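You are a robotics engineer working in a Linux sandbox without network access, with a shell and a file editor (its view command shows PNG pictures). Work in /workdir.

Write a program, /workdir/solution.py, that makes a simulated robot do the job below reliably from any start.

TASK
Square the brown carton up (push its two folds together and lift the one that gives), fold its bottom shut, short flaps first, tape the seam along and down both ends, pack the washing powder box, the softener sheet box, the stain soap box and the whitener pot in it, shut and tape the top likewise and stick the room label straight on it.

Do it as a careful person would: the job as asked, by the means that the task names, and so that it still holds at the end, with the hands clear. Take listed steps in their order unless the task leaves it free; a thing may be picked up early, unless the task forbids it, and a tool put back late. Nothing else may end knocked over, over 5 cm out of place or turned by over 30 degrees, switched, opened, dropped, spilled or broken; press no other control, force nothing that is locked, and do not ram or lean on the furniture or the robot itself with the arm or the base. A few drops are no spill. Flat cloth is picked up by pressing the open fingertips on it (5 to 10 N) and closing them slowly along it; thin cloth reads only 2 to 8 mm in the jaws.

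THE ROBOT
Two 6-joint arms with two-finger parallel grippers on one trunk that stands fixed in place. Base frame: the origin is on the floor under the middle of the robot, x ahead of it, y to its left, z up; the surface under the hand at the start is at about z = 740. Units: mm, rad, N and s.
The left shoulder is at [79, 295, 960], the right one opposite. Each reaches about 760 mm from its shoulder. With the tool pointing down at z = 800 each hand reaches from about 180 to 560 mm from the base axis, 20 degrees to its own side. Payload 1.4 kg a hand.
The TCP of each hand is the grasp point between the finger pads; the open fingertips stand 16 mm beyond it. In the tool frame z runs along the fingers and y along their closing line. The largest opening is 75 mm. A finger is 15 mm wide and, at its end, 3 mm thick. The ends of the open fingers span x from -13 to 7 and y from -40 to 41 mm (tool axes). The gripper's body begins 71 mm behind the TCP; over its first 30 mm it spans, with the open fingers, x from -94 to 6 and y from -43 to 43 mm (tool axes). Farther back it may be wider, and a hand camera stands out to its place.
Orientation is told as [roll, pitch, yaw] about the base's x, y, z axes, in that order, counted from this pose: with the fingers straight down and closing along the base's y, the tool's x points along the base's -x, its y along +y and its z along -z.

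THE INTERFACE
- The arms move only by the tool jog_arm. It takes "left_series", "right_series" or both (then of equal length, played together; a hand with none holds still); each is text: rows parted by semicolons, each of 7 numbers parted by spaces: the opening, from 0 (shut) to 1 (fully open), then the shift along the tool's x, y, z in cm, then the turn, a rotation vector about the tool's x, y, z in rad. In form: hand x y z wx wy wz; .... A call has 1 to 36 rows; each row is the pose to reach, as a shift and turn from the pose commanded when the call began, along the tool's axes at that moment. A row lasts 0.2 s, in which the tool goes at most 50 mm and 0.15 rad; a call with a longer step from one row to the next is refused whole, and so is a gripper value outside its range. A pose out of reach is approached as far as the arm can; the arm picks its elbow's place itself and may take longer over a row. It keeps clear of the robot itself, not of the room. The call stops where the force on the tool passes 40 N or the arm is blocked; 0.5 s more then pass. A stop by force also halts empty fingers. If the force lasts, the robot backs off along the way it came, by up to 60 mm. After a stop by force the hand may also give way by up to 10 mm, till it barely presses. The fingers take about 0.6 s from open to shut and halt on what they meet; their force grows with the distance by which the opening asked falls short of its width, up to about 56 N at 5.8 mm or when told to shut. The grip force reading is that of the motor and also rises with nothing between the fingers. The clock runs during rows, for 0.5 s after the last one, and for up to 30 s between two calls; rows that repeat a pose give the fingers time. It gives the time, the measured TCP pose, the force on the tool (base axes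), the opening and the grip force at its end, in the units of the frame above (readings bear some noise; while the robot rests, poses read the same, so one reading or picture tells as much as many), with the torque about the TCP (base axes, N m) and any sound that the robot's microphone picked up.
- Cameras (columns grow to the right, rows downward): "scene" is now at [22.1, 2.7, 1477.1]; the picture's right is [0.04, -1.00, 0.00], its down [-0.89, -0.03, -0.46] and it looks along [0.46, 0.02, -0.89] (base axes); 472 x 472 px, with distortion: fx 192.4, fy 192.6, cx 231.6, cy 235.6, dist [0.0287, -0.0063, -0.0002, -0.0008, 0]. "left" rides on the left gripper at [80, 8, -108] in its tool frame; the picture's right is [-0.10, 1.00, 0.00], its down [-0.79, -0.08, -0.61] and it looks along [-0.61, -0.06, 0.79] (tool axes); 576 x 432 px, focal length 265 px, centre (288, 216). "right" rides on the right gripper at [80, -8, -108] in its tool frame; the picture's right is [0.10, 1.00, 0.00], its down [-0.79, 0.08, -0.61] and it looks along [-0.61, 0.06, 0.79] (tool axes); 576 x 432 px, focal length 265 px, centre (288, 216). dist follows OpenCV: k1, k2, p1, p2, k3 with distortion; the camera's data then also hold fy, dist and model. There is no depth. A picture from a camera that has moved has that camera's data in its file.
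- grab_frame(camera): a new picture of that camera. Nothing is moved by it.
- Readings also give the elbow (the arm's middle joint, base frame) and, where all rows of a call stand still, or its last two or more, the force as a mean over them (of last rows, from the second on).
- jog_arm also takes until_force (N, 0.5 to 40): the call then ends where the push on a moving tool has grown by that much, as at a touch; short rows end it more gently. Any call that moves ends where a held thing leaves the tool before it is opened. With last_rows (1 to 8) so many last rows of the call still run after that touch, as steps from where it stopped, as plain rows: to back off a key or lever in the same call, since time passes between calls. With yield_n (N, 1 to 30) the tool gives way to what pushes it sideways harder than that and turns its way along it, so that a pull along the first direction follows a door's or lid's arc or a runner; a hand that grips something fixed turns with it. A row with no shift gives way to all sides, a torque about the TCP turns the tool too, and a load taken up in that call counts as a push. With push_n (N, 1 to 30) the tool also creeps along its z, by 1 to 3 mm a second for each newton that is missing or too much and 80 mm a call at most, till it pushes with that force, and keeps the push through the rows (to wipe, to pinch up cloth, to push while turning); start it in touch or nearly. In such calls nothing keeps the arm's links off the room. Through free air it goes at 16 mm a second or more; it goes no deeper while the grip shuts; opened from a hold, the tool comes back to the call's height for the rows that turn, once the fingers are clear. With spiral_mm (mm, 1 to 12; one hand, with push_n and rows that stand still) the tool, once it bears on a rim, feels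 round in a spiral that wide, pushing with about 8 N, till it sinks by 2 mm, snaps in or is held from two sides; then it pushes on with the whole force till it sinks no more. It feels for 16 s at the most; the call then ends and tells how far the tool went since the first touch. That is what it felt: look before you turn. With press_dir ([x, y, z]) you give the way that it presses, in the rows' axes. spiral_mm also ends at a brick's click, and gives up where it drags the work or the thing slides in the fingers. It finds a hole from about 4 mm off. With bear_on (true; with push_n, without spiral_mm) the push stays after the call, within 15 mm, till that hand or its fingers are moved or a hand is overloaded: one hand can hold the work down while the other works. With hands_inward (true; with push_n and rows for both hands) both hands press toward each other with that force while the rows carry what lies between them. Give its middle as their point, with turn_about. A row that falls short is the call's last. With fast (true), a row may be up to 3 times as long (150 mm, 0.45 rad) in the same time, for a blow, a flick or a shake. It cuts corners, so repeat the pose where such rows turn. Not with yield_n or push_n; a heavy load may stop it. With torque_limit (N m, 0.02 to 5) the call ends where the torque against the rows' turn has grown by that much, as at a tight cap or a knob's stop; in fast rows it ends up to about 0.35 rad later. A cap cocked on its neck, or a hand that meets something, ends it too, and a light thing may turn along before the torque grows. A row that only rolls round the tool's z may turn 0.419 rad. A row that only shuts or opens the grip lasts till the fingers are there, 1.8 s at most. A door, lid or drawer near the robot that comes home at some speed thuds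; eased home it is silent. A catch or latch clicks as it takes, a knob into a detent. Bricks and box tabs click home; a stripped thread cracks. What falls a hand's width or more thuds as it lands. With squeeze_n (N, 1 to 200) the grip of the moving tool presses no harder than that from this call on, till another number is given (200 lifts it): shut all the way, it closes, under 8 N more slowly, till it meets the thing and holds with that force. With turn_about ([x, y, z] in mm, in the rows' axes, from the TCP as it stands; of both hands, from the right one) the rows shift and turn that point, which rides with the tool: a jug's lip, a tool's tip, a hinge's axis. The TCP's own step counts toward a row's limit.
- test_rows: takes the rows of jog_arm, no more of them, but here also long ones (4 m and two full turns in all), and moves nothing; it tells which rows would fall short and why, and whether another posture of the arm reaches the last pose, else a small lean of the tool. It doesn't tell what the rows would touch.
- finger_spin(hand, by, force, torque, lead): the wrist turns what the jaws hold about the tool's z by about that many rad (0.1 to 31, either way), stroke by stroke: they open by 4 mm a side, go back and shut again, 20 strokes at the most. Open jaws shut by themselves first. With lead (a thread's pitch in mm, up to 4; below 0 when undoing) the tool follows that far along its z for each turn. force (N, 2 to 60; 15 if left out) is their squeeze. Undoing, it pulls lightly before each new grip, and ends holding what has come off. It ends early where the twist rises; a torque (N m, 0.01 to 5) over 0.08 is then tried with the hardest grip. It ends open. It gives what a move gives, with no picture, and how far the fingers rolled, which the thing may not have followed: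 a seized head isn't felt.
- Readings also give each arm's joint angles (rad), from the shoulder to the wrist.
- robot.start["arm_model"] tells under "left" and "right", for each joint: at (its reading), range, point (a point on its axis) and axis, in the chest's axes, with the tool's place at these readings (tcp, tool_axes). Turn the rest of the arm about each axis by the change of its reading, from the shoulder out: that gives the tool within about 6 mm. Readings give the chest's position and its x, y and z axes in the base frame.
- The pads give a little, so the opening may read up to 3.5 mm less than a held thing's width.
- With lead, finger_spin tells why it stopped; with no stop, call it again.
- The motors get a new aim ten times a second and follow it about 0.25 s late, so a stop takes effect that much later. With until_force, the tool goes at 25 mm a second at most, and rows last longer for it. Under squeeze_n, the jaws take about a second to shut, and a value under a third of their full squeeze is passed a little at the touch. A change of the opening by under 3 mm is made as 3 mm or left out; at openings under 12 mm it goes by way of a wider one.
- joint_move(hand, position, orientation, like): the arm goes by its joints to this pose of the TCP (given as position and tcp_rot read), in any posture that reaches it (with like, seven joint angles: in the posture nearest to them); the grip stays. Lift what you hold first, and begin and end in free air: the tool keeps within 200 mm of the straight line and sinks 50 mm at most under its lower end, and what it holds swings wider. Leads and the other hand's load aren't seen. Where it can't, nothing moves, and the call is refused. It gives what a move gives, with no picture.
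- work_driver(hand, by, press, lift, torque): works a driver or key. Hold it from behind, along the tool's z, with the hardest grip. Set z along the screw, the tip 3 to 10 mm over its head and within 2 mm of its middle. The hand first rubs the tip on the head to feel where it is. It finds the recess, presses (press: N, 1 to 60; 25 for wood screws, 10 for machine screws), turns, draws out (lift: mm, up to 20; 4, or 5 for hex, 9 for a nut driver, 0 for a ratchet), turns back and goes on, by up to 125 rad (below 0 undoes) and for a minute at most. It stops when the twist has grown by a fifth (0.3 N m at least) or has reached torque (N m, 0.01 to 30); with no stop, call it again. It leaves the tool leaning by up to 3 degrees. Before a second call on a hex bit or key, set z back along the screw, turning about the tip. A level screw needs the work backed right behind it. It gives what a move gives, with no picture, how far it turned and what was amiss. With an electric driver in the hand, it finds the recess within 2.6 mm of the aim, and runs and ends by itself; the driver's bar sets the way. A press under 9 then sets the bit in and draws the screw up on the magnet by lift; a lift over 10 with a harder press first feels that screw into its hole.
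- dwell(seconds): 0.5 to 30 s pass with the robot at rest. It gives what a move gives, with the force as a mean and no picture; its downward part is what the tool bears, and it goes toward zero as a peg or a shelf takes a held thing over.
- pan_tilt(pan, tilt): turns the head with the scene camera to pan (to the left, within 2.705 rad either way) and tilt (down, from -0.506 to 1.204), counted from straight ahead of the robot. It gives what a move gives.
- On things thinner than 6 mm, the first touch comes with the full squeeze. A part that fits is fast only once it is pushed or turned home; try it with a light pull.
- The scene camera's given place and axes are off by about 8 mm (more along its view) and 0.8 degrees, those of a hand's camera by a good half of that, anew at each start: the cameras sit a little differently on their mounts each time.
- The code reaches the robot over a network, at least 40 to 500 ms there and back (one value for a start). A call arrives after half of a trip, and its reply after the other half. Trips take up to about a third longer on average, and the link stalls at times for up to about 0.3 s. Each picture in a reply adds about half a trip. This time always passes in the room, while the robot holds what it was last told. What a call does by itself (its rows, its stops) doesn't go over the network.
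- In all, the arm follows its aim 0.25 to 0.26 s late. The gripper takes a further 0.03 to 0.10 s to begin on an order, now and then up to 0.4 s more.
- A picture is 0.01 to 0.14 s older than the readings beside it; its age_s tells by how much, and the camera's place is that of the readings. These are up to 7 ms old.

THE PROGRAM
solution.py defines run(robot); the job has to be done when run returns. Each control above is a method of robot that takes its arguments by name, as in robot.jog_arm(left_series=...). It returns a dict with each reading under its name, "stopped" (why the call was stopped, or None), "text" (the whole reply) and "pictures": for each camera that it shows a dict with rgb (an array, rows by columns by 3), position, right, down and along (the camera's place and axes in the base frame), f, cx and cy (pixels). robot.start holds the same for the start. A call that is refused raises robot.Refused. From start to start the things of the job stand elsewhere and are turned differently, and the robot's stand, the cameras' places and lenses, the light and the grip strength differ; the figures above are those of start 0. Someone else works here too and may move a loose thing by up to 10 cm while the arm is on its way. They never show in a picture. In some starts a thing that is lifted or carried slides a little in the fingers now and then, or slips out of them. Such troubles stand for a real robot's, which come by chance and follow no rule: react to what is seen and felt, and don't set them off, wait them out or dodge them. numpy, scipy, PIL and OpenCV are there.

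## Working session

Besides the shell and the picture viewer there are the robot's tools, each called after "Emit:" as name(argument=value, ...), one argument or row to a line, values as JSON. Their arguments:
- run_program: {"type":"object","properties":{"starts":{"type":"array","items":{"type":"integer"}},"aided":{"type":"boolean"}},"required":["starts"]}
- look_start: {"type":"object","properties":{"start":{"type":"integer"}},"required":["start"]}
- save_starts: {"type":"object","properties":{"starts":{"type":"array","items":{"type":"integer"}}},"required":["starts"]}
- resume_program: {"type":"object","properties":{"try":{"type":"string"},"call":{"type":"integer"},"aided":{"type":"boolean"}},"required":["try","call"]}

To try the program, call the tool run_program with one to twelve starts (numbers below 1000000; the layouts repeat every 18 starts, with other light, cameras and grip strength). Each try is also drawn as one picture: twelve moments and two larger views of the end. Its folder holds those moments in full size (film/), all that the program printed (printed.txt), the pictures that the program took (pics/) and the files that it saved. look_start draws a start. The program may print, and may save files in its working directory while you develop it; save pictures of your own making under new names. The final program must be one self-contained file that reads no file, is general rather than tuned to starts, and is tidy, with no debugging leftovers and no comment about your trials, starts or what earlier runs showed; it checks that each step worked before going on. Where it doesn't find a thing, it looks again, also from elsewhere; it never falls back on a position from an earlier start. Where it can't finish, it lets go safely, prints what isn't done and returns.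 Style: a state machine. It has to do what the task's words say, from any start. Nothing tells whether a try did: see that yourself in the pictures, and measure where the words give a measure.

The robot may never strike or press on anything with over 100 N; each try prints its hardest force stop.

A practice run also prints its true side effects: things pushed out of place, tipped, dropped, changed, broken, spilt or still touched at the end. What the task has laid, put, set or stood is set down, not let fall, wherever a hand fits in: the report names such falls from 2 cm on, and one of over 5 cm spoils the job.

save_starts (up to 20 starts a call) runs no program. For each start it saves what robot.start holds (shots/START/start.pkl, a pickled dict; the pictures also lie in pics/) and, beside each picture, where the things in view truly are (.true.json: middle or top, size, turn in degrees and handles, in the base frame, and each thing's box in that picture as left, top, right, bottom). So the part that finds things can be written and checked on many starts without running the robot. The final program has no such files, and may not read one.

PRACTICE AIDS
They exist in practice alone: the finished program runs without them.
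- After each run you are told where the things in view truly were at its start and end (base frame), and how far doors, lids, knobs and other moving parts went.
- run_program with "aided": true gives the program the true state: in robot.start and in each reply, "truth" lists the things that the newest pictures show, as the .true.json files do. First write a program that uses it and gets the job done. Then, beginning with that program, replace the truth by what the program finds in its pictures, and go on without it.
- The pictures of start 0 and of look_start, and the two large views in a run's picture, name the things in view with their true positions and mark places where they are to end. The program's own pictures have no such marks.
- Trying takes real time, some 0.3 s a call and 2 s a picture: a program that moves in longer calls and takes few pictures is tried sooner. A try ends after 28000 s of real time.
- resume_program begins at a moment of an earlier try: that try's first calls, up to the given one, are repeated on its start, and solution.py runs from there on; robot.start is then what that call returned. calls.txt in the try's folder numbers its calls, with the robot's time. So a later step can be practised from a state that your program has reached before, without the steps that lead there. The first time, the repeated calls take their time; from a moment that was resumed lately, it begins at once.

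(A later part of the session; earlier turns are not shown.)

```bash
cd /workdir && ls runs | tail -13 && wc -l src/*.py && cat src/g_pack.py
```

```text
133_start52
134_start54
134_start55
134_start56
134_start57
134_start58
134_start60
134_start61
134_start62
134_start64
134_start68
134_start70
134_start71
   312 src/a_core.py
   417 src/b_see.py
   247 src/c_rig.py
   606 src/d_job.py
   310 src/e_tape.py
   110 src/f_turn.py
   194 src/g_pack.py
   105 src/h_label.py
    73 src/y_recover.py
     8 src/z_run.py
  2382 total

    # ------------------------------------------------------------ packing

    def look_into_carton(self):
        """Find the open carton as the left hand sees it."""
        rig = self.rig
        rig.travel(self.blocks(), left=rig.looking(self.left, self.carton.at(-30, 0, 50), tool(0, -15, -25), 330))
        views = [rig.snap('left'), rig.snap('scene')]
        carton, fit = self.see_carton(views, self.carton, (15, 15, 6, 0.01),
                                      grid((-30, 0, 30), (-30, 0, 30), (-10, 0, 10), [0]), [NEAR])
        if not fit.good(0.3):
            raise Trouble('the open carton is not as it should be')
        self.carton = carton
        return views

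    def see_good(self, view, good):
        """Where a good lies in a picture: x, y and yaw, or None."""
        def scene(x):
            pose = good.lying(*x)
            top, lid = (placed(faces, pose.p, pose.R) for faces in ([good.top()], prism(good.top(), 10)))
            return [(view, top, (PRINTED, good.colour))] + [(view, lid, good.colour)] * good.round

        length, width, height = good.size
        for points in view.patches(good.colour, TABLE + height, 0.06 * length * width)[:3]:
            guess = np.r_[points.mean(0)[:2], 0]
            for step, turns in ((12, range(-90, 90, 15)), (3, (-8, -4, 0, 4, 8))):
                shifts = np.arange(-3, 4) * step
                guess = best_overlap(scene, guess + grid(shifts, shifts, [0] if good.round else turns))
            fit = fit_outlines(scene, guess, (8, 8, 6), (3, 3) if view.from_above else (10, 6, 4, 3))
            if fit.good(0.3 if good.round else 0.4, 6):
                return fit.x
        return None

    def find_good(self, good):
        """Find a good, and note where the others that are left lie."""
        def see(view):
            self.places.update({other: self.see_good(view, other) for other in GOODS[len(self.packed):]
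                                if self.places.get(other) is None})
            return self.places[good]

        self.park('left')
        self.places.clear()
        self.search(good.name, see, self.left, ((380, 330), (560, 300), (420, 120)))

    def grip_for(self, good, place):
        """The hold across a good that the arm reaches and that leans most nearly as it must in the carton."""
        blocks = self.rig.fixed + [TABLE_TOP, self.carton.bulk()]
        others = []
        for other, spot in self.places.items():
            if other not in (good, *self.packed) and spot is not None:
                pose = other.lying(*spot)
                others.append(Block(pose.p, pose.R, vec(*other.size) / 2))
        tips = good.lying(*place).at(UP * (good.size[2] / 2 - (22 if good.round else 16)))
        options = []
        for turn, lean, roll in grid(range(0, 360, 20 if good.round else 180), range(-47, 24, 5), (0, -8, 8, -16, 16)):
            Y = rz(place[2] + turn)
            aim = put(tips + Y @ EX * (good.size[0] - good.size[1]) / 5, Y @ tool(roll, lean),
                      min(OPEN, good.size[1] + 22))
            options.append((abs(lean - PACK_LEAN) + 2 * abs(roll) + abs(wrap(place[2] + turn + 20)) / 30, aim))
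        options.sort(key=lambda option: option[0])
        for berth in (24, 13):
            for _, aim in options:
                if (self.left.room(aim, blocks) > 4 and self.left.room(aim.shifted(25 * UP), blocks + others) > 4
                        and self.left.room(aim.shifted(70 * UP), blocks + others) > 10
                        and PLATFORM.distance(np.vstack(self.left.hand_parts(aim))).min() > berth):
                    return aim
        raise Trouble(f'the {good.name} is out of reach')

    def pick_good(self):
        """Take the next good from where it lies."""
        rig, good = self.rig, GOODS[len(self.packed)]
        if self.places.get(good) is None:
            self.find_good(good)
        for _ in range(3):
            guess = self.places[good]
            aim = self.grip_for(good, guess)
            looks = [aim.shifted(rise * UP + aim.R @ vec(back, 0, -25), gap=OPEN)
                     for rise, back in ((70, 22), (85, 10), (100, 0))]
            rig.travel(self.blocks(), left=max(looks, key=lambda look: min(20, self.left.room(look, rig.fixed))))
            place = self.places[good] = self.see_good(rig.snap('left'), good)
            if place is None:
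                raise Trouble(f'the {good.name} is not where it was')
            if norm(place[:2] - guess[:2]) < 25 and abs(wrap(place[2] - guess[2], 180)) < 20:
                break
        aim = self.grip_for(good, place)
        rig.move(pace=25, hold=0, left=aim.shifted(35 * UP))
        rig.follow(left=[aim.shifted(25 * UP), aim])
        if self.left.now().p[2] > aim.p[2] + 13:
            raise Trouble(f'a finger came down on the {good.name}')
        rig.follow(1, left=[aim])
        rig.grip(self.left, GOODS_SQUEEZE)
        hand, pose = self.left.now(), good.lying(*place)
        ahead = np.cross(hand.R[:, 1], UP)
        self.good_hold = hold = hand.inverse().carry(Aim(pose.p, frame(np.cross(ahead, hand.R[:, 1]), ahead)))
        hold.p[1] = 0
        self.left.carry(hold.p + good.corners() @ hold.R.T, 1.0, hold.p)
        self.places[good] = None
        self.check_holding(good)
        rig.move(pace=20, left=self.left.aim.shifted(70 * UP))
        self.check_holding(good)
        return self.stow_good

    def check_holding(self, good):
        if abs(self.left.width - good.size[1] + 1) > 6:
            self.left.carry()
            raise Trouble(f'the {good.name} is not in the hand')

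    def stow_good(self):
        """Put the good into the carton: two lie side by side out of the far flap's way, and two on them."""
        rig, good, hold = self.rig, GOODS[len(self.packed)], self.good_hold
        carton, (aside, under) = self.carton, good.seat
        lean = np.clip(np.degrees(np.arcsin(hold.R[0, 2])), -12 - under / 6, -7)

        def over(rise, gap=PINCH, press=0):
            high = ramp(rise + under, 90, 225)
            R = carton.R @ rx(np.sign(aside) * 12) @ tool(0, lean + (-30 - lean) * high)
            foot = carton.at(-14 - 23 * high, aside * (1 - 0.6 * ramp(rise, 45, 100)),
                             under + rise - FLOOR)
            depth = (R @ hold.p)[2] - (self.left.carried @ R.T)[:, 2].min()
            return put(foot + depth * UP, R, gap, -press * UP, hold.p)

        rig.travel(self.blocks(), left=over(225 - under))
        self.check_holding(good)
        rig.move(pace=25, hold=0, left=[over(160 - under), over(100)])
        rig.follow(1, left=[over(70), over(45)])
        rig.follow(left=[over(22, press=0.5), over(8, press=1), over(0, press=3)], rows=3, pressing=True)
        self.check_holding(good)
        way_out = [over(rise, good.size[1] + 9) for rise in (0, 45, 100, 160 - under, 225 - under)]
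        self.left.carry()
        rig.move(rows=3, left=replace(self.left.now(), gap=way_out[0].gap))
        rig.move(pace=25, hold=0, left=way_out[1:])
        return self.check_good

    def check_good(self):
        """Count the good as packed if its colour shows in the carton's mouth."""
        good, area = GOODS[len(self.packed)], 0
        for view in self.look_into_carton():
            mouth = placed([oblong(-LONG / 2, -SHORT / 2, LONG / 2, SHORT / 2, LID + 16)], self.carton.centre,
                           self.carton.R)
            pixels = view.share(good.colour)[view.paint(mouth) > view.hidden] > 0.42
            area += pixels.sum() * (view.depth(self.carton.centre) / view.focal[0]) ** 2
        if area > 1200:
            self.packed.append(good)
        if len(self.packed) < len(GOODS):
            return self.pick_good
        self.finish('packing the four goods')
        return self.hold_far_flap

    # ------------------------------------------------------------ shutting the top

    def fold_short_top_flaps(self):
        """The goods leave no room to crease the near flap, which therefore springs back part of the way."""
        self.fold_near_flap(FOLD_FROM_OUTSIDE)
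        self.fold_far_flap()
        self.leave_short_flaps(58)
        return self.fold_right_top_flap

    def fold_right_top_flap(self):
        """Fold one long flap, while the left hand keeps the near flap down and the carton in its place."""
        rig = self.rig

        def over(up, force=0):
            return put(self.carton.flap_point(LEFT, 0, up, -62), self.carton.R @ tool(0, -8), 64, -force * UP)

        way = self.on_long_flap('right', LONG_FOLD)
        rig.travel([LOW_THINGS] + self.carton.panels(), left=over(100), right=way.pop(0))
        rig.move(pace=25, hold=0, left=over(50))
        rig.follow(1, left=[over(30), over(12, 3), over(-5, 4)])
        self.pinch_flap(self.left)
        self.work_against(self.left, way, patience=1)
        self.work_against(self.left, self.on_long_flap('right', LONG_HOLDING), pressing=True)
        free = replace(self.left.now(), gap=45)
        rig.move(rows=3, hold=0, left=free)
        rig.move(pace=25, hold=0, left=free.shifted(105 * UP))
        self.carton = replace(self.carton, upper=(90, 90, 90, 0))
        return self.fold_left_top_flap

    def hold_right_top_flap(self):
        """Press the right long flap down again."""
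        self.look_at_carton()
        way = self.on_long_flap('right', ((30, 90, 0), (38, 62, 0), (44, 42, 1), (48, 26, 2), (48, 14, 3)))
        self.rig.travel([LOW_THINGS] + self.carton.panels(), right=way.pop(0))
        self.rig.follow(1, right=way)
        if self.right.now().at(TIP)[2] > way[-1].at(TIP)[2] + 15:
            raise Trouble('the right long flap does not go down')
        self.rig.follow(pressing=True, right=self.on_long_flap('right', LONG_HOLDING))
        return self.fold_left_top_flap

    def fold_left_top_flap(self):
        """Fold the other long flap, while the right hand presses on the first one."""
        way = self.on_long_flap('left', LONG_FOLD)
        self.rig.travel([LOW_THINGS] + self.carton.panels(), left=way.pop(0))
        self.work_against(self.right, way, patience=1, repeats=1)
        return self.leave_long_flaps()
```

```bash
cd /workdir && cat src/a_core.py
```

```text
"""Square, fold, tape, pack, shut, tape and label a carton with two arms.

Lengths are in mm, forces in N, joint angles in rad and all other angles in degrees.
"""
import copy
import itertools
from collections import Counter
from contextlib import suppress
from dataclasses import dataclass, field, replace

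import cv2
import numpy as np
from scipy.ndimage import gaussian_filter1d, map_coordinates


class Trouble(Exception):
    """A step did not do what it should."""


# ---------------------------------------------------------------- geometry

def vec(*values):
    return np.array(values, float)


def unit(v):
    return np.asarray(v, float) / np.linalg.norm(v)


def norm(v):
    return float(np.linalg.norm(v))


def ramp(value, start, end):
    """0 up to start, 1 from end on, linear between."""
    return min(1.0, max(0.0, (value - start) / (end - start)))


def wrap(degrees, period=360):
    return (degrees + period / 2) % period - period / 2


def cos(degrees):
    return np.cos(np.radians(degrees))


def sin(degrees):
    return np.sin(np.radians(degrees))


def heading(v):
    return float(np.degrees(np.arctan2(v[1], v[0])))


def rx(a):
    c, s = cos(a), sin(a)
    return np.array([[1, 0, 0], [0, c, -s], [0, s, c]])


def ry(a):
    c, s = cos(a), sin(a)
    return np.array([[c, 0, s], [0, 1, 0], [-s, 0, c]])


def rz(a):
    c, s = cos(a), sin(a)
    return np.array([[c, -s, 0], [s, c, 0], [0, 0, 1]])


def from_rotvec(w):
    return cv2.Rodrigues(np.asarray(w, float))[0]


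def to_rotvec(R):
    return cv2.Rodrigues(np.ascontiguousarray(R))[0].ravel()


def frame(z, x):
    """Axes with the given z and an x as near to the given one as can be."""
    z = unit(z)
    x = unit(x - z * (x @ z))
    return np.column_stack([x, np.cross(z, x), z])


def grid(*axes):
    return np.array(list(itertools.product(*axes)), float)


EX, EY, UP = np.eye(3)
LEVEL = np.eye(3)
DOWN = np.diag([-1.0, 1.0, -1.0])
TABLE = 740.0


def tool(roll=0, pitch=0, yaw=0):
    return rz(yaw) @ ry(pitch) @ rx(roll) @ DOWN


def pointing(azimuth, dip, roll=0):
    """Tool axes with the fingers towards azimuth and dip below level; roll 0 has the camera below."""
    return rz(azimuth) @ ry(dip - 90) @ DOWN @ rz(roll)


# ---------------------------------------------------------------- arms

JOINT_LOW = vec(-2.58, -1.535, 0.035, -1.535, 0.035, -2.059)
JOINT_HIGH = vec(3.019, 2.059, 3.054, 1.535, 3.106, 2.059)
STIFFNESS = vec(80, 80, 80, 11, 11, 11)
FRICTION = vec(7, 17, 18, 18, 17, 19) / 1000
PLAY = vec(3, 1, 0, 0, 2, 2.7) / 1000
UPPER_ARM, FOREARM, FOREARM_RISE, WRIST_DROP = 264, 245, 60, 74
WRIST_TO_TCP = vec(44, 0, 166.3)
TIP = vec(0, 0, 16)
OPEN, CLOSED, PINCH = 75.0, 1.5, 0.0


def finger(gap, side=1):
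    """The end of one finger's pad in the tool frame."""
    return vec(0, side * gap / 2, 16)


def chain(side, q):
    """The joints' places and axes, the TCP and the tool's axes at joint angles q."""
    a = np.degrees(q)
    swing = rz(-side * a[0])
    base = vec(60, 300 * side, 960)
    shoulder = base + 20 * swing[:, 0]
    elbow = shoulder + swing @ ry(a[1]) @ vec(0, 0, UPPER_ARM)
    fore = elbow + swing @ ry(a[1] + a[2] - 90) @ vec(FOREARM, 0, FOREARM_RISE)
    link = swing @ ry(a[1] + a[2] + a[3] - 180)
    wrist = fore - WRIST_DROP * link[:, 2]
    hand = link @ rx(side * (a[4] - 90))
    R = hand @ rz(side * a[5]) @ DOWN
    places = np.array([base, shoulder, elbow, fore, wrist, wrist])
    axes = np.array([-side * UP, swing[:, 1], swing[:, 1], swing[:, 1], side * link[:, 0], side * hand[:, 2]])
    return places, axes, wrist + R @ WRIST_TO_TCP, R


def joints_for(side, p, R):
    """Joint angles for a tool pose, and how far they stay from their limits."""
    wrist = p - R @ WRIST_TO_TCP - vec(60, 300 * side, 960)
    swing = heading(wrist)
    local = rz(-swing) @ R
    tilt = np.arcsin(np.clip(local[1, 2], -1, 1))
    pitch = np.arctan2(-local[0, 2], -local[2, 2])
    rest = (ry(np.degrees(pitch)) @ rx(np.degrees(tilt))).T @ local @ DOWN
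    out = np.hypot(wrist[0], wrist[1]) - 20 + WRIST_DROP * np.sin(pitch)
    up = wrist[2] + WRIST_DROP * np.cos(pitch)
    span, lower = np.hypot(out, up), np.hypot(FOREARM, FOREARM_RISE)
    bend = np.arccos(np.clip((span ** 2 - UPPER_ARM ** 2 - lower ** 2) / (2 * UPPER_ARM * lower), -1, 1))
    shoulder = np.arctan2(out, up) - np.arctan2(lower * np.sin(bend), UPPER_ARM + lower * np.cos(bend))
    elbow = bend - np.arctan2(FOREARM, FOREARM_RISE)
    q = vec(-side * np.radians(swing), shoulder, elbow + np.pi / 2, pitch - shoulder - elbow + np.pi / 2,
            side * tilt + np.pi / 2, side * np.arctan2(rest[1, 0], rest[0, 0]))
    return q, min((q - JOINT_LOW).min(), (JOINT_HIGH - q).min(), (UPPER_ARM + lower - span) / 60)


@dataclass
class Aim:
    """A pose of the TCP, an opening (None keeps it) and the force and torque that the hand exerts."""
    p: np.ndarray
    R: np.ndarray
    gap: float = None
    load: np.ndarray = field(default_factory=lambda: np.zeros(6))

    def at(self, point):
        return self.p + self.R @ point

    def shifted(self, by, **changes):
        return replace(self, p=self.p + by, **changes)

    def slack(self, **changes):
        return replace(self, load=np.zeros(6), **changes)

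    def carry(self, local):
        """A pose that is given in this one's frame."""
        return Aim(self.at(local.p), self.R @ local.R, local.gap)

    def inverse(self):
        return Aim(-self.p @ self.R, self.R.T)

    def towards(self, other, t, gliding=False):
        R = self.R @ from_rotvec(to_rotvec(self.R.T @ other.R) * t)
        gap = self.gap + (other.gap - self.gap) * t if gliding else other.gap
        return Aim(self.p + (other.p - self.p) * t, R, gap, self.load + (other.load - self.load) * t)


def put(place, R, gap=None, force=(0, 0, 0), point=TIP):
    """The aim that has a point of the tool at a place, pushing there with a force."""
    lever = R @ point
    return Aim(place - lever, R, gap, np.r_[force, np.cross(lever / 1000, force)])


class Arm:
    """One arm: its calibration, and the commands that make its soft joints go where they should."""

    def __init__(self, name, side, reading):
        self.name, self.side = name, side
        self.offset, self.mount = np.zeros(6), np.zeros(6)
        self.friction = FRICTION.copy()
        self.way = np.zeros(6)
        self.extra = np.zeros(3)
        self.taken_at = None
        self.carry()
        self.read(reading)
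        self.start_afresh(self.width)

    def carry(self, points=np.zeros((0, 3)), weight=0.0, weight_at=np.zeros(3), work_point=TIP):
        """Note what the hand holds, in the tool's frame."""
        self.carried, self.weight, self.weight_at, self.work_point = points, weight, weight_at, work_point
        self.taken_at = (self.taken_at or self.aim) if len(points) else None

    def read(self, reading):
        self.q = np.delete(reading[self.name + '_joint angles'], 2)
        self.told = vec(*reading[self.name + '_position']), vec(*reading[self.name + '_tcp_rot'])
        self.width = reading[self.name + '_grip_width']
        self.force = vec(*reading[self.name + '_wrist_force'])

    def start_afresh(self, gap):
        """Take the pose that is read as the one that is commanded."""
        self.sent = self.told[0], tool(*np.degrees(self.told[1]))
        self.aim = replace(self.now(), gap=gap)
        self.turned_at = self.q + self.offset

    def now(self):
        _, _, p, R = chain(self.side, self.q + self.offset - PLAY * self.way)
        return Aim(p, R, self.width)

    def staying(self):
        """The aim that keeps the hand where it is, bearing down as it does but pushing no other way."""
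        return put(self.now().at(TIP), self.aim.R, self.aim.gap, self.aim.load[2] * UP)

    def command(self, aim):
        """The pose to ask for so that the hand truly gets to the aim, against load and friction."""
        q = joints_for(self.side, aim.p, aim.R)[0]
        places, axes, _, _ = chain(self.side, q)
        moments = (np.cross(aim.p - places, aim.load[:3]) / 1000 + aim.load[3:]
                   + np.cross(aim.at(self.weight_at) - places, self.weight * UP) / 1000)
        q = q + (axes * moments).sum(1) / STIFFNESS
        gone = q - self.turned_at
        moved = (gone * self.way > 0) | (np.abs(gone) > 0.003)
        self.way = np.where(moved, np.sign(gone), self.way)
        self.turned_at = np.where(moved, q, self.turned_at)
        q = q - self.offset + (0.9 * self.friction + PLAY) * self.way
        return chain(self.side, np.clip(q, JOINT_LOW + 0.005, JOINT_HIGH - 0.005))[2:]

    def camera(self):
        return vec(80, 8 * self.side, -108)

    def hand_parts(self, aim):
        """Convex sets of points that enclose the fingers, the body, the wrist and the camera."""
        half = (self.width if aim.gap is None else aim.gap) / 2
        parts = [FINGER * (1, s, 1) + (0, s * half, 0) for s in (1, -1)]
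        parts += [BODY, WRIST, CAMERA_BOX + self.camera()]
        if len(self.carried):
            parts.append(self.carried)
        return [aim.p + part @ aim.R.T for part in parts]

    def link_balls(self, aim):
        q = joints_for(self.side, aim.p, aim.R)[0]
        places = chain(self.side, q)[0]
        return np.vstack([np.column_stack([np.linspace(places[i], places[i + 1], 7), np.full(7, radius)])
                          for i, radius in ((1, 42), (2, 36), (3, 36))])

    def balls(self, aim):
        """The arm as balls: x, y, z and radius. The part at the shoulder is left out."""
        hand = np.vstack(self.hand_parts(aim))
        return np.vstack([self.link_balls(aim)[3:], np.column_stack([hand, np.zeros(len(hand))])])

    def clearances(self, aim, blocks):
        """How freely the arm holds an aim: its joints' margin and its distance from each block, in mm."""
        balls = self.balls(aim)
        gaps = [(block.distance(balls[:, :3]) - balls[:, 3]).min() for block in blocks]
        return vec(150 * joints_for(self.side, aim.p, aim.R)[1], *gaps)

    def room(self, aim, blocks=()):
        return self.clearances(aim, blocks).min()


FINGER = np.array([(x, y, z) for z in (16, 5, -12, -30, -55, -71) for k in [min(1, (16 - z) / 71)]
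                   for x in (7, -3 - 27 * k, -13 - 52 * k) for y in (0, 3 + 22 * k)])
BODY = grid((-94, -44, 6), (-43, 0, 43), (-101, -86, -71))
WRIST = np.array([(-44 + 33 * cos(a), 33 * sin(a), z) for a in range(0, 360, 45) for z in (-120, -145, -170, -195)])
CAMERA_BOX = np.vstack([grid((-15, 15), (-15, 15), (-28, 0)) @ ry(-38).T, [(-25, 0, -10), (-50, 0, -17)]])


@dataclass
class Block:
    """A box that the arms keep away from."""
    centre: np.ndarray
    R: np.ndarray
    half: np.ndarray

    @staticmethod
    def between(low, high):
        low, high = vec(*low), vec(*high)
        return Block((low + high) / 2, LEVEL, (high - low) / 2)

    def distance(self, points):
        d = np.abs((points - self.centre) @ self.R) - self.half
        return np.linalg.norm(np.maximum(d, 0), axis=1) + np.minimum(d.max(1), 0)


PLATFORM = Block.between((-300, -430, 600), (152, 430, 892))
MAST = Block.between((-85, -35, 890), (5, 35, 1600))
TABLE_TOP = Block.between((0, -900, 600), (1200, 900, TABLE))
LOW_THINGS = Block.between((0, -900, 600), (1200, 900, TABLE + 75))


def ball_gap(a, b):
    return (np.linalg.norm(a[:, None, :3] - b[None, :, :3], axis=2) - a[:, None, 3] - b[None, :, 3]).min()
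```

```bash
cd /workdir && cat src/b_see.py
```

```text
# ---------------------------------------------------------------- pictures

# Colours are log(red / green) and log(blue / green), counted from the table's grey.
BROWN, RED, ORANGE = (0.21, -0.28), (0.78, -0.06), (0.56, -0.51)
BLUE, PINK, YELLOW, GREEN, TEAL = (-0.4, 0.5), (0.45, 0.25), (0.17, -1.3), (-0.75, -0.52), (-0.3, 0.0)
CARD_FACE, PRINTED, PAPER = 'lit card', 'lit, with white print', 'paper'


class View:
    """A picture with its camera; hidden marks the pixels in which the robot sees itself."""

    def __init__(self, picture):
        self.rgb = picture['rgb'].astype(np.float32)
        self.position = vec(*picture['position'])
        self.axes = np.column_stack([picture['right'], picture['down'], picture['along']])
        self.focal = vec(picture['f'], picture.get('fy', picture['f']))
        self.middle = vec(picture['cx'], picture['cy'])
        self.dist = vec(*picture.get('dist', np.zeros(5)))
        self.from_above = self.position[2] > 1400
        self.hidden = np.zeros(self.rgb.shape[:2], np.uint8)
        self.white = np.full(3, 150.0)
        self.shares = {}

    def posed(self, position, axes):
        view = copy.copy(self)
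        view.position, view.axes = position, axes
        return view

    def nudged(self, by):
        """With the camera shifted (mm) and turned (mrad) along its own axes."""
        return self.posed(self.position + self.axes @ by[:3], self.axes @ from_rotvec(by[3:] / 1000))

    def depth(self, points):
        return (points - self.position) @ self.axes[:, 2]

    def project(self, points):
        local = (np.atleast_2d(points) - self.position) @ self.axes
        x, y = (local[:, :2] / np.maximum(local[:, 2:], 5)).T
        if self.dist.any():
            k1, k2, p1, p2, _ = self.dist
            r2 = np.minimum(x * x + y * y, 4)
            gain = 1 + k1 * r2 + k2 * r2 * r2
            x, y = (x * gain + 2 * p1 * x * y + p2 * (r2 + 2 * x * x),
                    y * gain + p1 * (r2 + 2 * y * y) + 2 * p2 * x * y)
        return self.middle + self.focal * np.column_stack([x, y])

    def on_level(self, pixels, z):
        """Where the rays through these pixels meet the height z."""
        flat = ((np.atleast_2d(pixels) - self.middle) / self.focal).reshape(-1, 1, 2)
        flat = cv2.undistortPoints(flat, np.eye(3), self.dist).reshape(-1, 2)
        rays = np.column_stack([flat, np.ones(len(flat))]) @ self.axes.T
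        return self.position + rays * (z - self.position[2]) / np.minimum(rays[:, 2:], -1e-3)

    def paint(self, faces):
        mask = np.zeros(self.hidden.shape, np.uint8)
        for face in faces:
            cv2.fillConvexPoly(mask, np.round(self.project(face) * 8).astype(np.int32), 1, shift=3)
        return mask

    def hide(self, solids, margin):
        for points in solids:
            points = points[self.depth(points) > 15]
            if len(points) > 2:
                cv2.fillConvexPoly(self.hidden, cv2.convexHull(self.project(points).astype(np.int32)), 1)
        self.hidden = cv2.dilate(self.hidden, np.ones((2 * margin + 1,) * 2, np.uint8))

    def sample(self, image, pixels, outside=0.0):
        return map_coordinates(image, [pixels[..., 1], pixels[..., 0]], order=1, cval=outside, output=np.float32)

    def sees(self, points):
        return (self.sample(self.hidden, self.project(points), 1) < 0.01) & (self.depth(points) > 15)

    def table_colours(self):
        points = grid(range(230, 700, 10), range(-450, 450, 10), [TABLE])
        pixels = self.project(points[self.sees(points)]).astype(int)
        return self.rgb[pixels[:, 1], pixels[:, 0]]

    def chroma(self):
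        logs = np.log(self.rgb / self.white.astype(np.float32) + 0.05)
        return logs[..., ::2] - logs[..., 1:2]

    def brightness(self):
        return (self.rgb / self.white.astype(np.float32)).mean(2)

    def light(self, points):
        return float(np.median(self.sample(self.brightness(), self.project(points))))

    def likeness(self, colour, slack):
        chroma, strength = self.chroma(), norm(colour)
        along = chroma @ vec(*colour) / strength
        across = np.abs(chroma @ vec(-colour[1], colour[0])) / strength
        share = np.clip(along / strength, 0, 1) * np.clip(2 - across / (0.04 + slack * np.abs(along)), 0, 1)
        return share * np.clip(6.5 - 3 * along / strength, 0, 1) if colour == BROWN else share

    def share(self, colour):
        """How much of a colour each pixel has, from 0 to about 1."""
        if colour not in self.shares:
            if colour == CARD_FACE:
                share = self.share(BROWN) * np.minimum(self.brightness(), 1)
            elif colour == PAPER:
                share = np.clip((self.rgb[..., 2] / self.white[2] - 0.65) / 0.7, 0, 1)
            elif colour[0] == PRINTED:
                share, light = self.likeness(colour[1], 0.4), (self.rgb / self.white).max(2)
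                share = share * np.clip(2.5 * light / np.percentile(np.r_[light[share > 0.8], 1], 70) - 1, 0, 1)
                share = np.clip(np.maximum(1.3 * share, (self.brightness() - 1.05) / 0.35), 0, 1)
            else:
                share = self.likeness(colour, 0.25)
            self.shares[colour] = share.astype(np.float32)
        return self.shares[colour]

    def patches(self, colour, z, least):
        """The patches of a colour that cover at least so many mm2 at height z, as points on that level."""
        mask = ((self.share(colour) > 0.6) & (self.hidden == 0)).astype(np.uint8)
        _, labels, stats, _ = cv2.connectedComponentsWithStats(mask, connectivity=4)
        found = []
        for label in np.nonzero(stats[1:, cv2.CC_STAT_AREA] >= 12)[0] + 1:
            points = self.on_level(np.argwhere(labels == label)[:, ::-1].astype(float), z)
            middle = points.mean(0)
            area = cv2.contourArea(cv2.convexHull(points[:, :2].astype(np.float32)))
            if area >= least and 120 < middle[0] < 800 and abs(middle[1]) < 650:
                found.append((area, points))
        return [points for _, points in sorted(found, key=lambda item: -item[0])]


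def table_grey(views):
    """The colour that the bare table has in these pictures of one camera."""
    colours = np.vstack([view.table_colours() for view in views])
    colours = colours[(colours.mean(1) > 80) & (colours.mean(1) < 225)]
    chroma = np.log(colours[:, ::2] + 1) - np.log(colours[:, 1:2] + 1)
    centre = vec(-0.06, 0.03)
    for radius in (0.2, 0.15, 0.08, 0.05, 0.04):
        near = np.linalg.norm(chroma - centre, axis=1) < radius
        centre = chroma[near].mean(0)
    return np.median(colours[near], axis=0)


class Edges:
    """Points on the outline of some faces, each paired with the nearest edge of a colour in the picture."""

    def __init__(self, view, faces, colour, reach):
        corners = view.project(np.vstack(faces))
        spots, first = [], 0
        for face in faces:
            for i in range(len(face)):
                a, b = first + i, first + (i + 1) % len(face)
                count = int(np.clip(norm(corners[b] - corners[a]) / 6, 1, 20))
                spots += [(a, b, (k + 0.5) / count) for k in range(count)]
            first += len(face)
        a, b, t = np.array(spots).T
        self.a, self.b, self.t = a.astype(int), b.astype(int), t[:, None]
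        pixels = self.pixels(view, faces)
        normal = (corners[self.b] - corners[self.a])[:, ::-1] * (1, -1)
        normal /= np.linalg.norm(normal, axis=1, keepdims=True) + 1e-9
        painted = view.paint(faces)
        ahead, behind = (view.sample(painted, pixels + s * normal, 1) for s in (2, -2))
        normal *= np.sign(behind - ahead)[:, None]
        keep = (np.minimum(ahead, behind) < 0.05) & (np.maximum(ahead, behind) > 0.5)
        keep &= view.sample(view.hidden, pixels, 1) < 0.01
        self.expected = int(keep.sum())

        steps = np.arange(-reach - 2, reach + 2.1, 0.5)
        lines = pixels[:, None] + steps[:, None] * normal[:, None]
        fall = -2 * gaussian_filter1d(view.sample(view.share(colour), lines), 2, axis=1, order=1)
        fall[view.sample(view.hidden, lines + 2 * normal[:, None], 1) > 0.01] = 0
        best = 3 + (fall * np.exp(-0.5 * (steps / reach) ** 2))[:, 3:-3].argmax(1)
        before, peak, after = (fall[np.arange(len(best)), best + k] for k in (-1, 0, 1))
        keep &= (peak > 0.07) & (peak >= before) & (peak >= after) & (before * after > 0)
        offset = steps[best] + 0.25 * (before - after) / np.minimum(before - 2 * peak + after, -1e-9)
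        self.a, self.b, self.t, self.normal = self.a[keep], self.b[keep], self.t[keep], normal[keep]
        self.found = (pixels + offset[:, None] * normal)[keep]

    def pixels(self, view, faces):
        corners = np.vstack(faces)
        return view.project(corners[self.a] * (1 - self.t) + corners[self.b] * self.t)

    def misses(self, view, faces):
        return ((self.pixels(view, faces) - self.found) * self.normal).sum(1)


@dataclass
class Fit:
    x: np.ndarray
    matched: int
    expected: int

    def good(self, share=0.6, least=25):
        return self.matched >= max(least, share * self.expected)


def fit_outlines(scene, guess, spread, reaches, also=None):
    """Fit parameters x so that the outlines of scene(x), a list of (view, faces, colour), lie on the edges seen.

    spread is how far x may be from the guess, reaches are the search widths (px) of the rounds, and also(x)
    may give further misses.
    """
    guess, spread = np.asarray(guess, float), np.asarray(spread, float)
    x = guess.copy()
    for reach in reaches:
        edges = [Edges(*item, reach) for item in scene(x)]

        def misses(values):
            parts = [e.misses(view, faces) for e, (view, faces, _) in zip(edges, scene(values))]
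            return np.concatenate(parts + ([also(values)] if also else []))

        now = misses(x)
        slopes = np.column_stack([(misses(x + step) - now) * 100 for step in np.diag(spread) / 100])
        step, noise = np.zeros(len(x)), max(1.2, reach / 4)
        for _ in range(6):
            weights = 1 / (1 + ((now + slopes @ step) / noise) ** 2) / noise ** 2
            step = -np.linalg.solve(slopes.T @ (weights[:, None] * slopes) + np.eye(len(x)),
                                    slopes.T @ (weights * now) + (x - guess) / spread)
        x = x + step * spread
    return Fit(x, int((np.abs(misses(x)) < 1.6).sum()), sum(e.expected for e in edges))


def best_overlap(scene, candidates):
    """The candidate whose faces cover most of their colour and least else."""
    def gain(x):
        total = 0.0
        for view, faces, colour in scene(x):
            inside = (view.paint(faces) > view.hidden)
            total += (view.share(colour)[inside] - 0.5).sum() / view.focal[0] ** 2
        return total
    return max(candidates, key=gain)


def fingertips(views):
    """The pixels of the two open fingertips, which stay dark in all pictures of one hand's camera."""
    brightest = np.max([view.rgb.mean(2) for view in views], axis=0)
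    tips = []
    for left in (175, 321):
        window = brightest[150:225, left:left + 80]
        dark = window < (np.percentile(window, 70) + np.percentile(window, 4)) / 2
        labels = cv2.connectedComponents(dark.astype(np.uint8))[1]
        rows, columns = np.nonzero(labels == np.bincount(labels[-1], dark[-1]).argmax())
        tips.append((left + columns[rows <= rows.min() + 3].mean(), 150 + rows.min()))
    return np.array(tips)


# ---------------------------------------------------------------- shapes

LONG, SHORT, HEIGHT, FLAP, CARD = 220.0, 150.0, 96.0, 75.0, 3.3
NEAR, FAR, RIGHT, LEFT = range(4)


def placed(faces, origin, R):
    return [origin + face @ R.T for face in faces]


def strip(half, y0, z0, y1, z1):
    return np.array([(-half, y0, z0), (half, y0, z0), (half, y1, z1), (-half, y1, z1)])


FLAT_TOP = [strip(120, 182.5, 7.5, 36, 12.5), strip(123.5, 36, 12.5, -184, 12.5)]


def flat_faces(x, y, yaw):
    """The upper side of the flat carton; its short wall lies on the left."""
    return placed(FLAT_TOP, vec(x, y, TABLE), rz(yaw))


def disc(centre, radius, z):
    return np.array([centre + (radius * cos(a), radius * sin(a), z) for a in range(0, 360, 15)])


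def oblong(x0, y0, x1, y1, z):
    return np.array([(x0, y0, z), (x1, y0, z), (x1, y1, z), (x0, y1, z)], float)


def prism(top, depth):
    bottom = top - depth * UP
    return [top, bottom] + [np.array([top[i - 1], top[i], bottom[i], bottom[i - 1]]) for i in range(len(top))]


# The gun's x runs from its handle towards its roller, its z across the tape.
ROLLER, HUB, GUN_LEVEL = vec(141.5, -50.5, 0), vec(35.5, 8.5, 0), TABLE + 29
GUN_FACES = {RED: [disc(HUB, 37, 23.5)] + prism(oblong(-152, -27.7, -27, -6.3, 17.5), 35),
             ORANGE: prism(disc(HUB, 54, 24), 48)}
GUN_POINTS = np.vstack([disc(centre, radius, z)[::2] for centre, radius in ((HUB, 54), (ROLLER, 12)) for z in (-29, 29)]
                       + [grid((-153, -93, -33), (-29, -5), (-17, 17))])


def gun_scene(views, gun):
    return [(view, placed(faces, gun.p, gun.R), colour) for view in views for colour, faces in GUN_FACES.items()]


def lying_gun(x, y, yaw):
    return Aim(vec(x, y, GUN_LEVEL), rz(yaw))


# The label's x runs along it, from the end that overhangs its feeder.
LABEL_LEVEL = TABLE + 75
LABEL = oblong(-57, -38, 57, 38, 0)
LABEL_BODY, LABEL_HEADER = grid((-50, -25, 0, 25), (-31, 31), [0]), grid((42, 50), (-28, 0, 28), [0])
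FEEDER_RIM = np.vstack([grid((-15, 20, 55), (-46, 46), [0]), grid([66], (-25, 25), [0])])
FEEDER_SIDES = np.vstack([grid((-15, 25, 60), [55], (-30, -55)), grid([-28], (-10, 35), [-62])])


def lying_label(x, y, yaw, rise=0):
    return Aim(vec(x, y, LABEL_LEVEL + rise), rz(yaw))


def label_scene(views, label):
    return [(view, placed([LABEL], label.p, label.R), PAPER) for view in views]


def label_likeness(view, places, yaw):
    """How much each of these places looks like a white label with a teal header on a dark feeder."""
    def seen(image, spots, outside):
        points = (places[:, None] + spots @ rz(yaw).T).reshape(-1, 3)
        values = np.where(view.sees(points), view.sample(image, view.project(points)), outside)
        return values.reshape(len(places), -1).mean(1)

    light = np.minimum(view.brightness(), 1.3)
    return (seen(light, LABEL_BODY, 0) - seen(light, FEEDER_RIM, 1) - seen(light, FEEDER_SIDES, 1)
            + 0.5 * seen(view.share(TEAL), LABEL_HEADER, 0))


def feeder_block(label, overhang=0):
    return Block(label.at(vec(23 - overhang / 2, 0, -37)), label.R, vec(54 + overhang / 2, 56, 38))


@dataclass(frozen=True)
class Good:
    """A thing to be packed: its length, width and height, and the y and z of its foot's place in the carton."""
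    name: str
    colour: tuple
    size: tuple
    seat: tuple

    @property
    def round(self):
        return self.size[0] == self.size[1]

    def top(self):
        x, y, z = vec(*self.size) / 2
        return disc(np.zeros(3), x, z) if self.round else oblong(-x, -y, x, y, z)

    def corners(self):
        return np.vstack([self.top(), self.top() * (1, 1, -1)])

    def lying(self, x, y, yaw):
        return Aim(vec(x, y, TABLE + 4 + self.size[2] / 2), rz(yaw))


GOODS = (Good('washing powder box', BLUE, (100, 52, 32), (35, 0)),
         Good('softener sheet box', PINK, (95, 50, 26), (-33, 0)),
         Good('stain soap box', YELLOW, (72, 46, 26), (-33, 26)),
         Good('whitener pot', GREEN, (51, 51, 40), (34, 32)))


@dataclass
class Carton:
    """The opened carton: x runs along its long walls, z along the tube, and the flaps count from straight."""
    centre: np.ndarray
    R: np.ndarray
    corner: float = 90.0
    upper: tuple = (0, 0, 0, 0)
    lower: tuple = (0, 0, 0, 0)

    @property
    def yaw(self):
        return heading(self.R[:, 1]) - 90

    def at(self, x, y, z):
        return self.centre + self.R @ vec(x, y, z)

    def wall(self, index):
        """The middle of a wall, its outward normal and its half length along it, in the carton's axes."""
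        along = vec(sin(self.corner), cos(self.corner), 0)
        sign = 1 if index in (FAR, LEFT) else -1
        if index in (NEAR, FAR):
            return sign * along * LONG / 2, sign * EX, EY * SHORT / 2
        return sign * EY * SHORT / 2, sign * np.cross(UP, along), along * LONG / 2

    def faces(self):
        faces = []
        for index in range(4):
            middle, normal, half = self.wall(index)
            rise = UP * HEIGHT / 2
            middle = middle + normal * CARD / 2
            faces.append(np.array([middle - half - rise, middle + half - rise, middle + half + rise,
                                   middle - half + rise]))
            for sign, angle in ((1, self.upper[index]), (-1, self.lower[index])):
                hinge = middle + sign * (rise + UP * CARD * sin(angle) * (index in (RIGHT, LEFT)))
                end = hinge + FLAP * (sign * UP * cos(angle) - normal * sin(angle))
                faces.append(np.array([hinge - half, hinge + half, end + half, end - half]))
        return placed(faces, self.centre, self.R)

    def roof(self):
        """The level faces on top, which catch the light."""
        faces = self.faces()
        top = max(face[:, 2].max() for face in faces)
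        return [face for face in faces if face[:, 2].min() > top - 28]

    def panels(self):
        blocks = []
        for a, b, _, d in self.faces():
            R = np.column_stack([unit(b - a), unit(d - a), unit(np.cross(b - a, d - a))])
            blocks.append(Block((b + d) / 2, R, vec(norm(b - a) / 2, norm(d - a) / 2, 1)))
        return blocks

    def bulk(self):
        points = (np.vstack(self.faces()) - self.centre) @ self.R
        low, high = points.min(0), points.max(0)
        return Block(self.centre + self.R @ (low + high) / 2, self.R, (high - low) / 2)

    def flap_point(self, index, inward, up, along=0):
        """A point given from the middle of an upper flap's hinge; along counts to the left or ahead."""
        middle, normal, half = self.wall(index)
        return self.at(*(middle - normal * (inward + CARD / 2) + UP * (HEIGHT / 2 + up) + unit(half) * along))

    def flap_push(self, index, inward, up):
        """The direction that turns an upper flap shut at that point."""
        return self.R @ unit(-self.wall(index)[1] * up - UP * inward)
```

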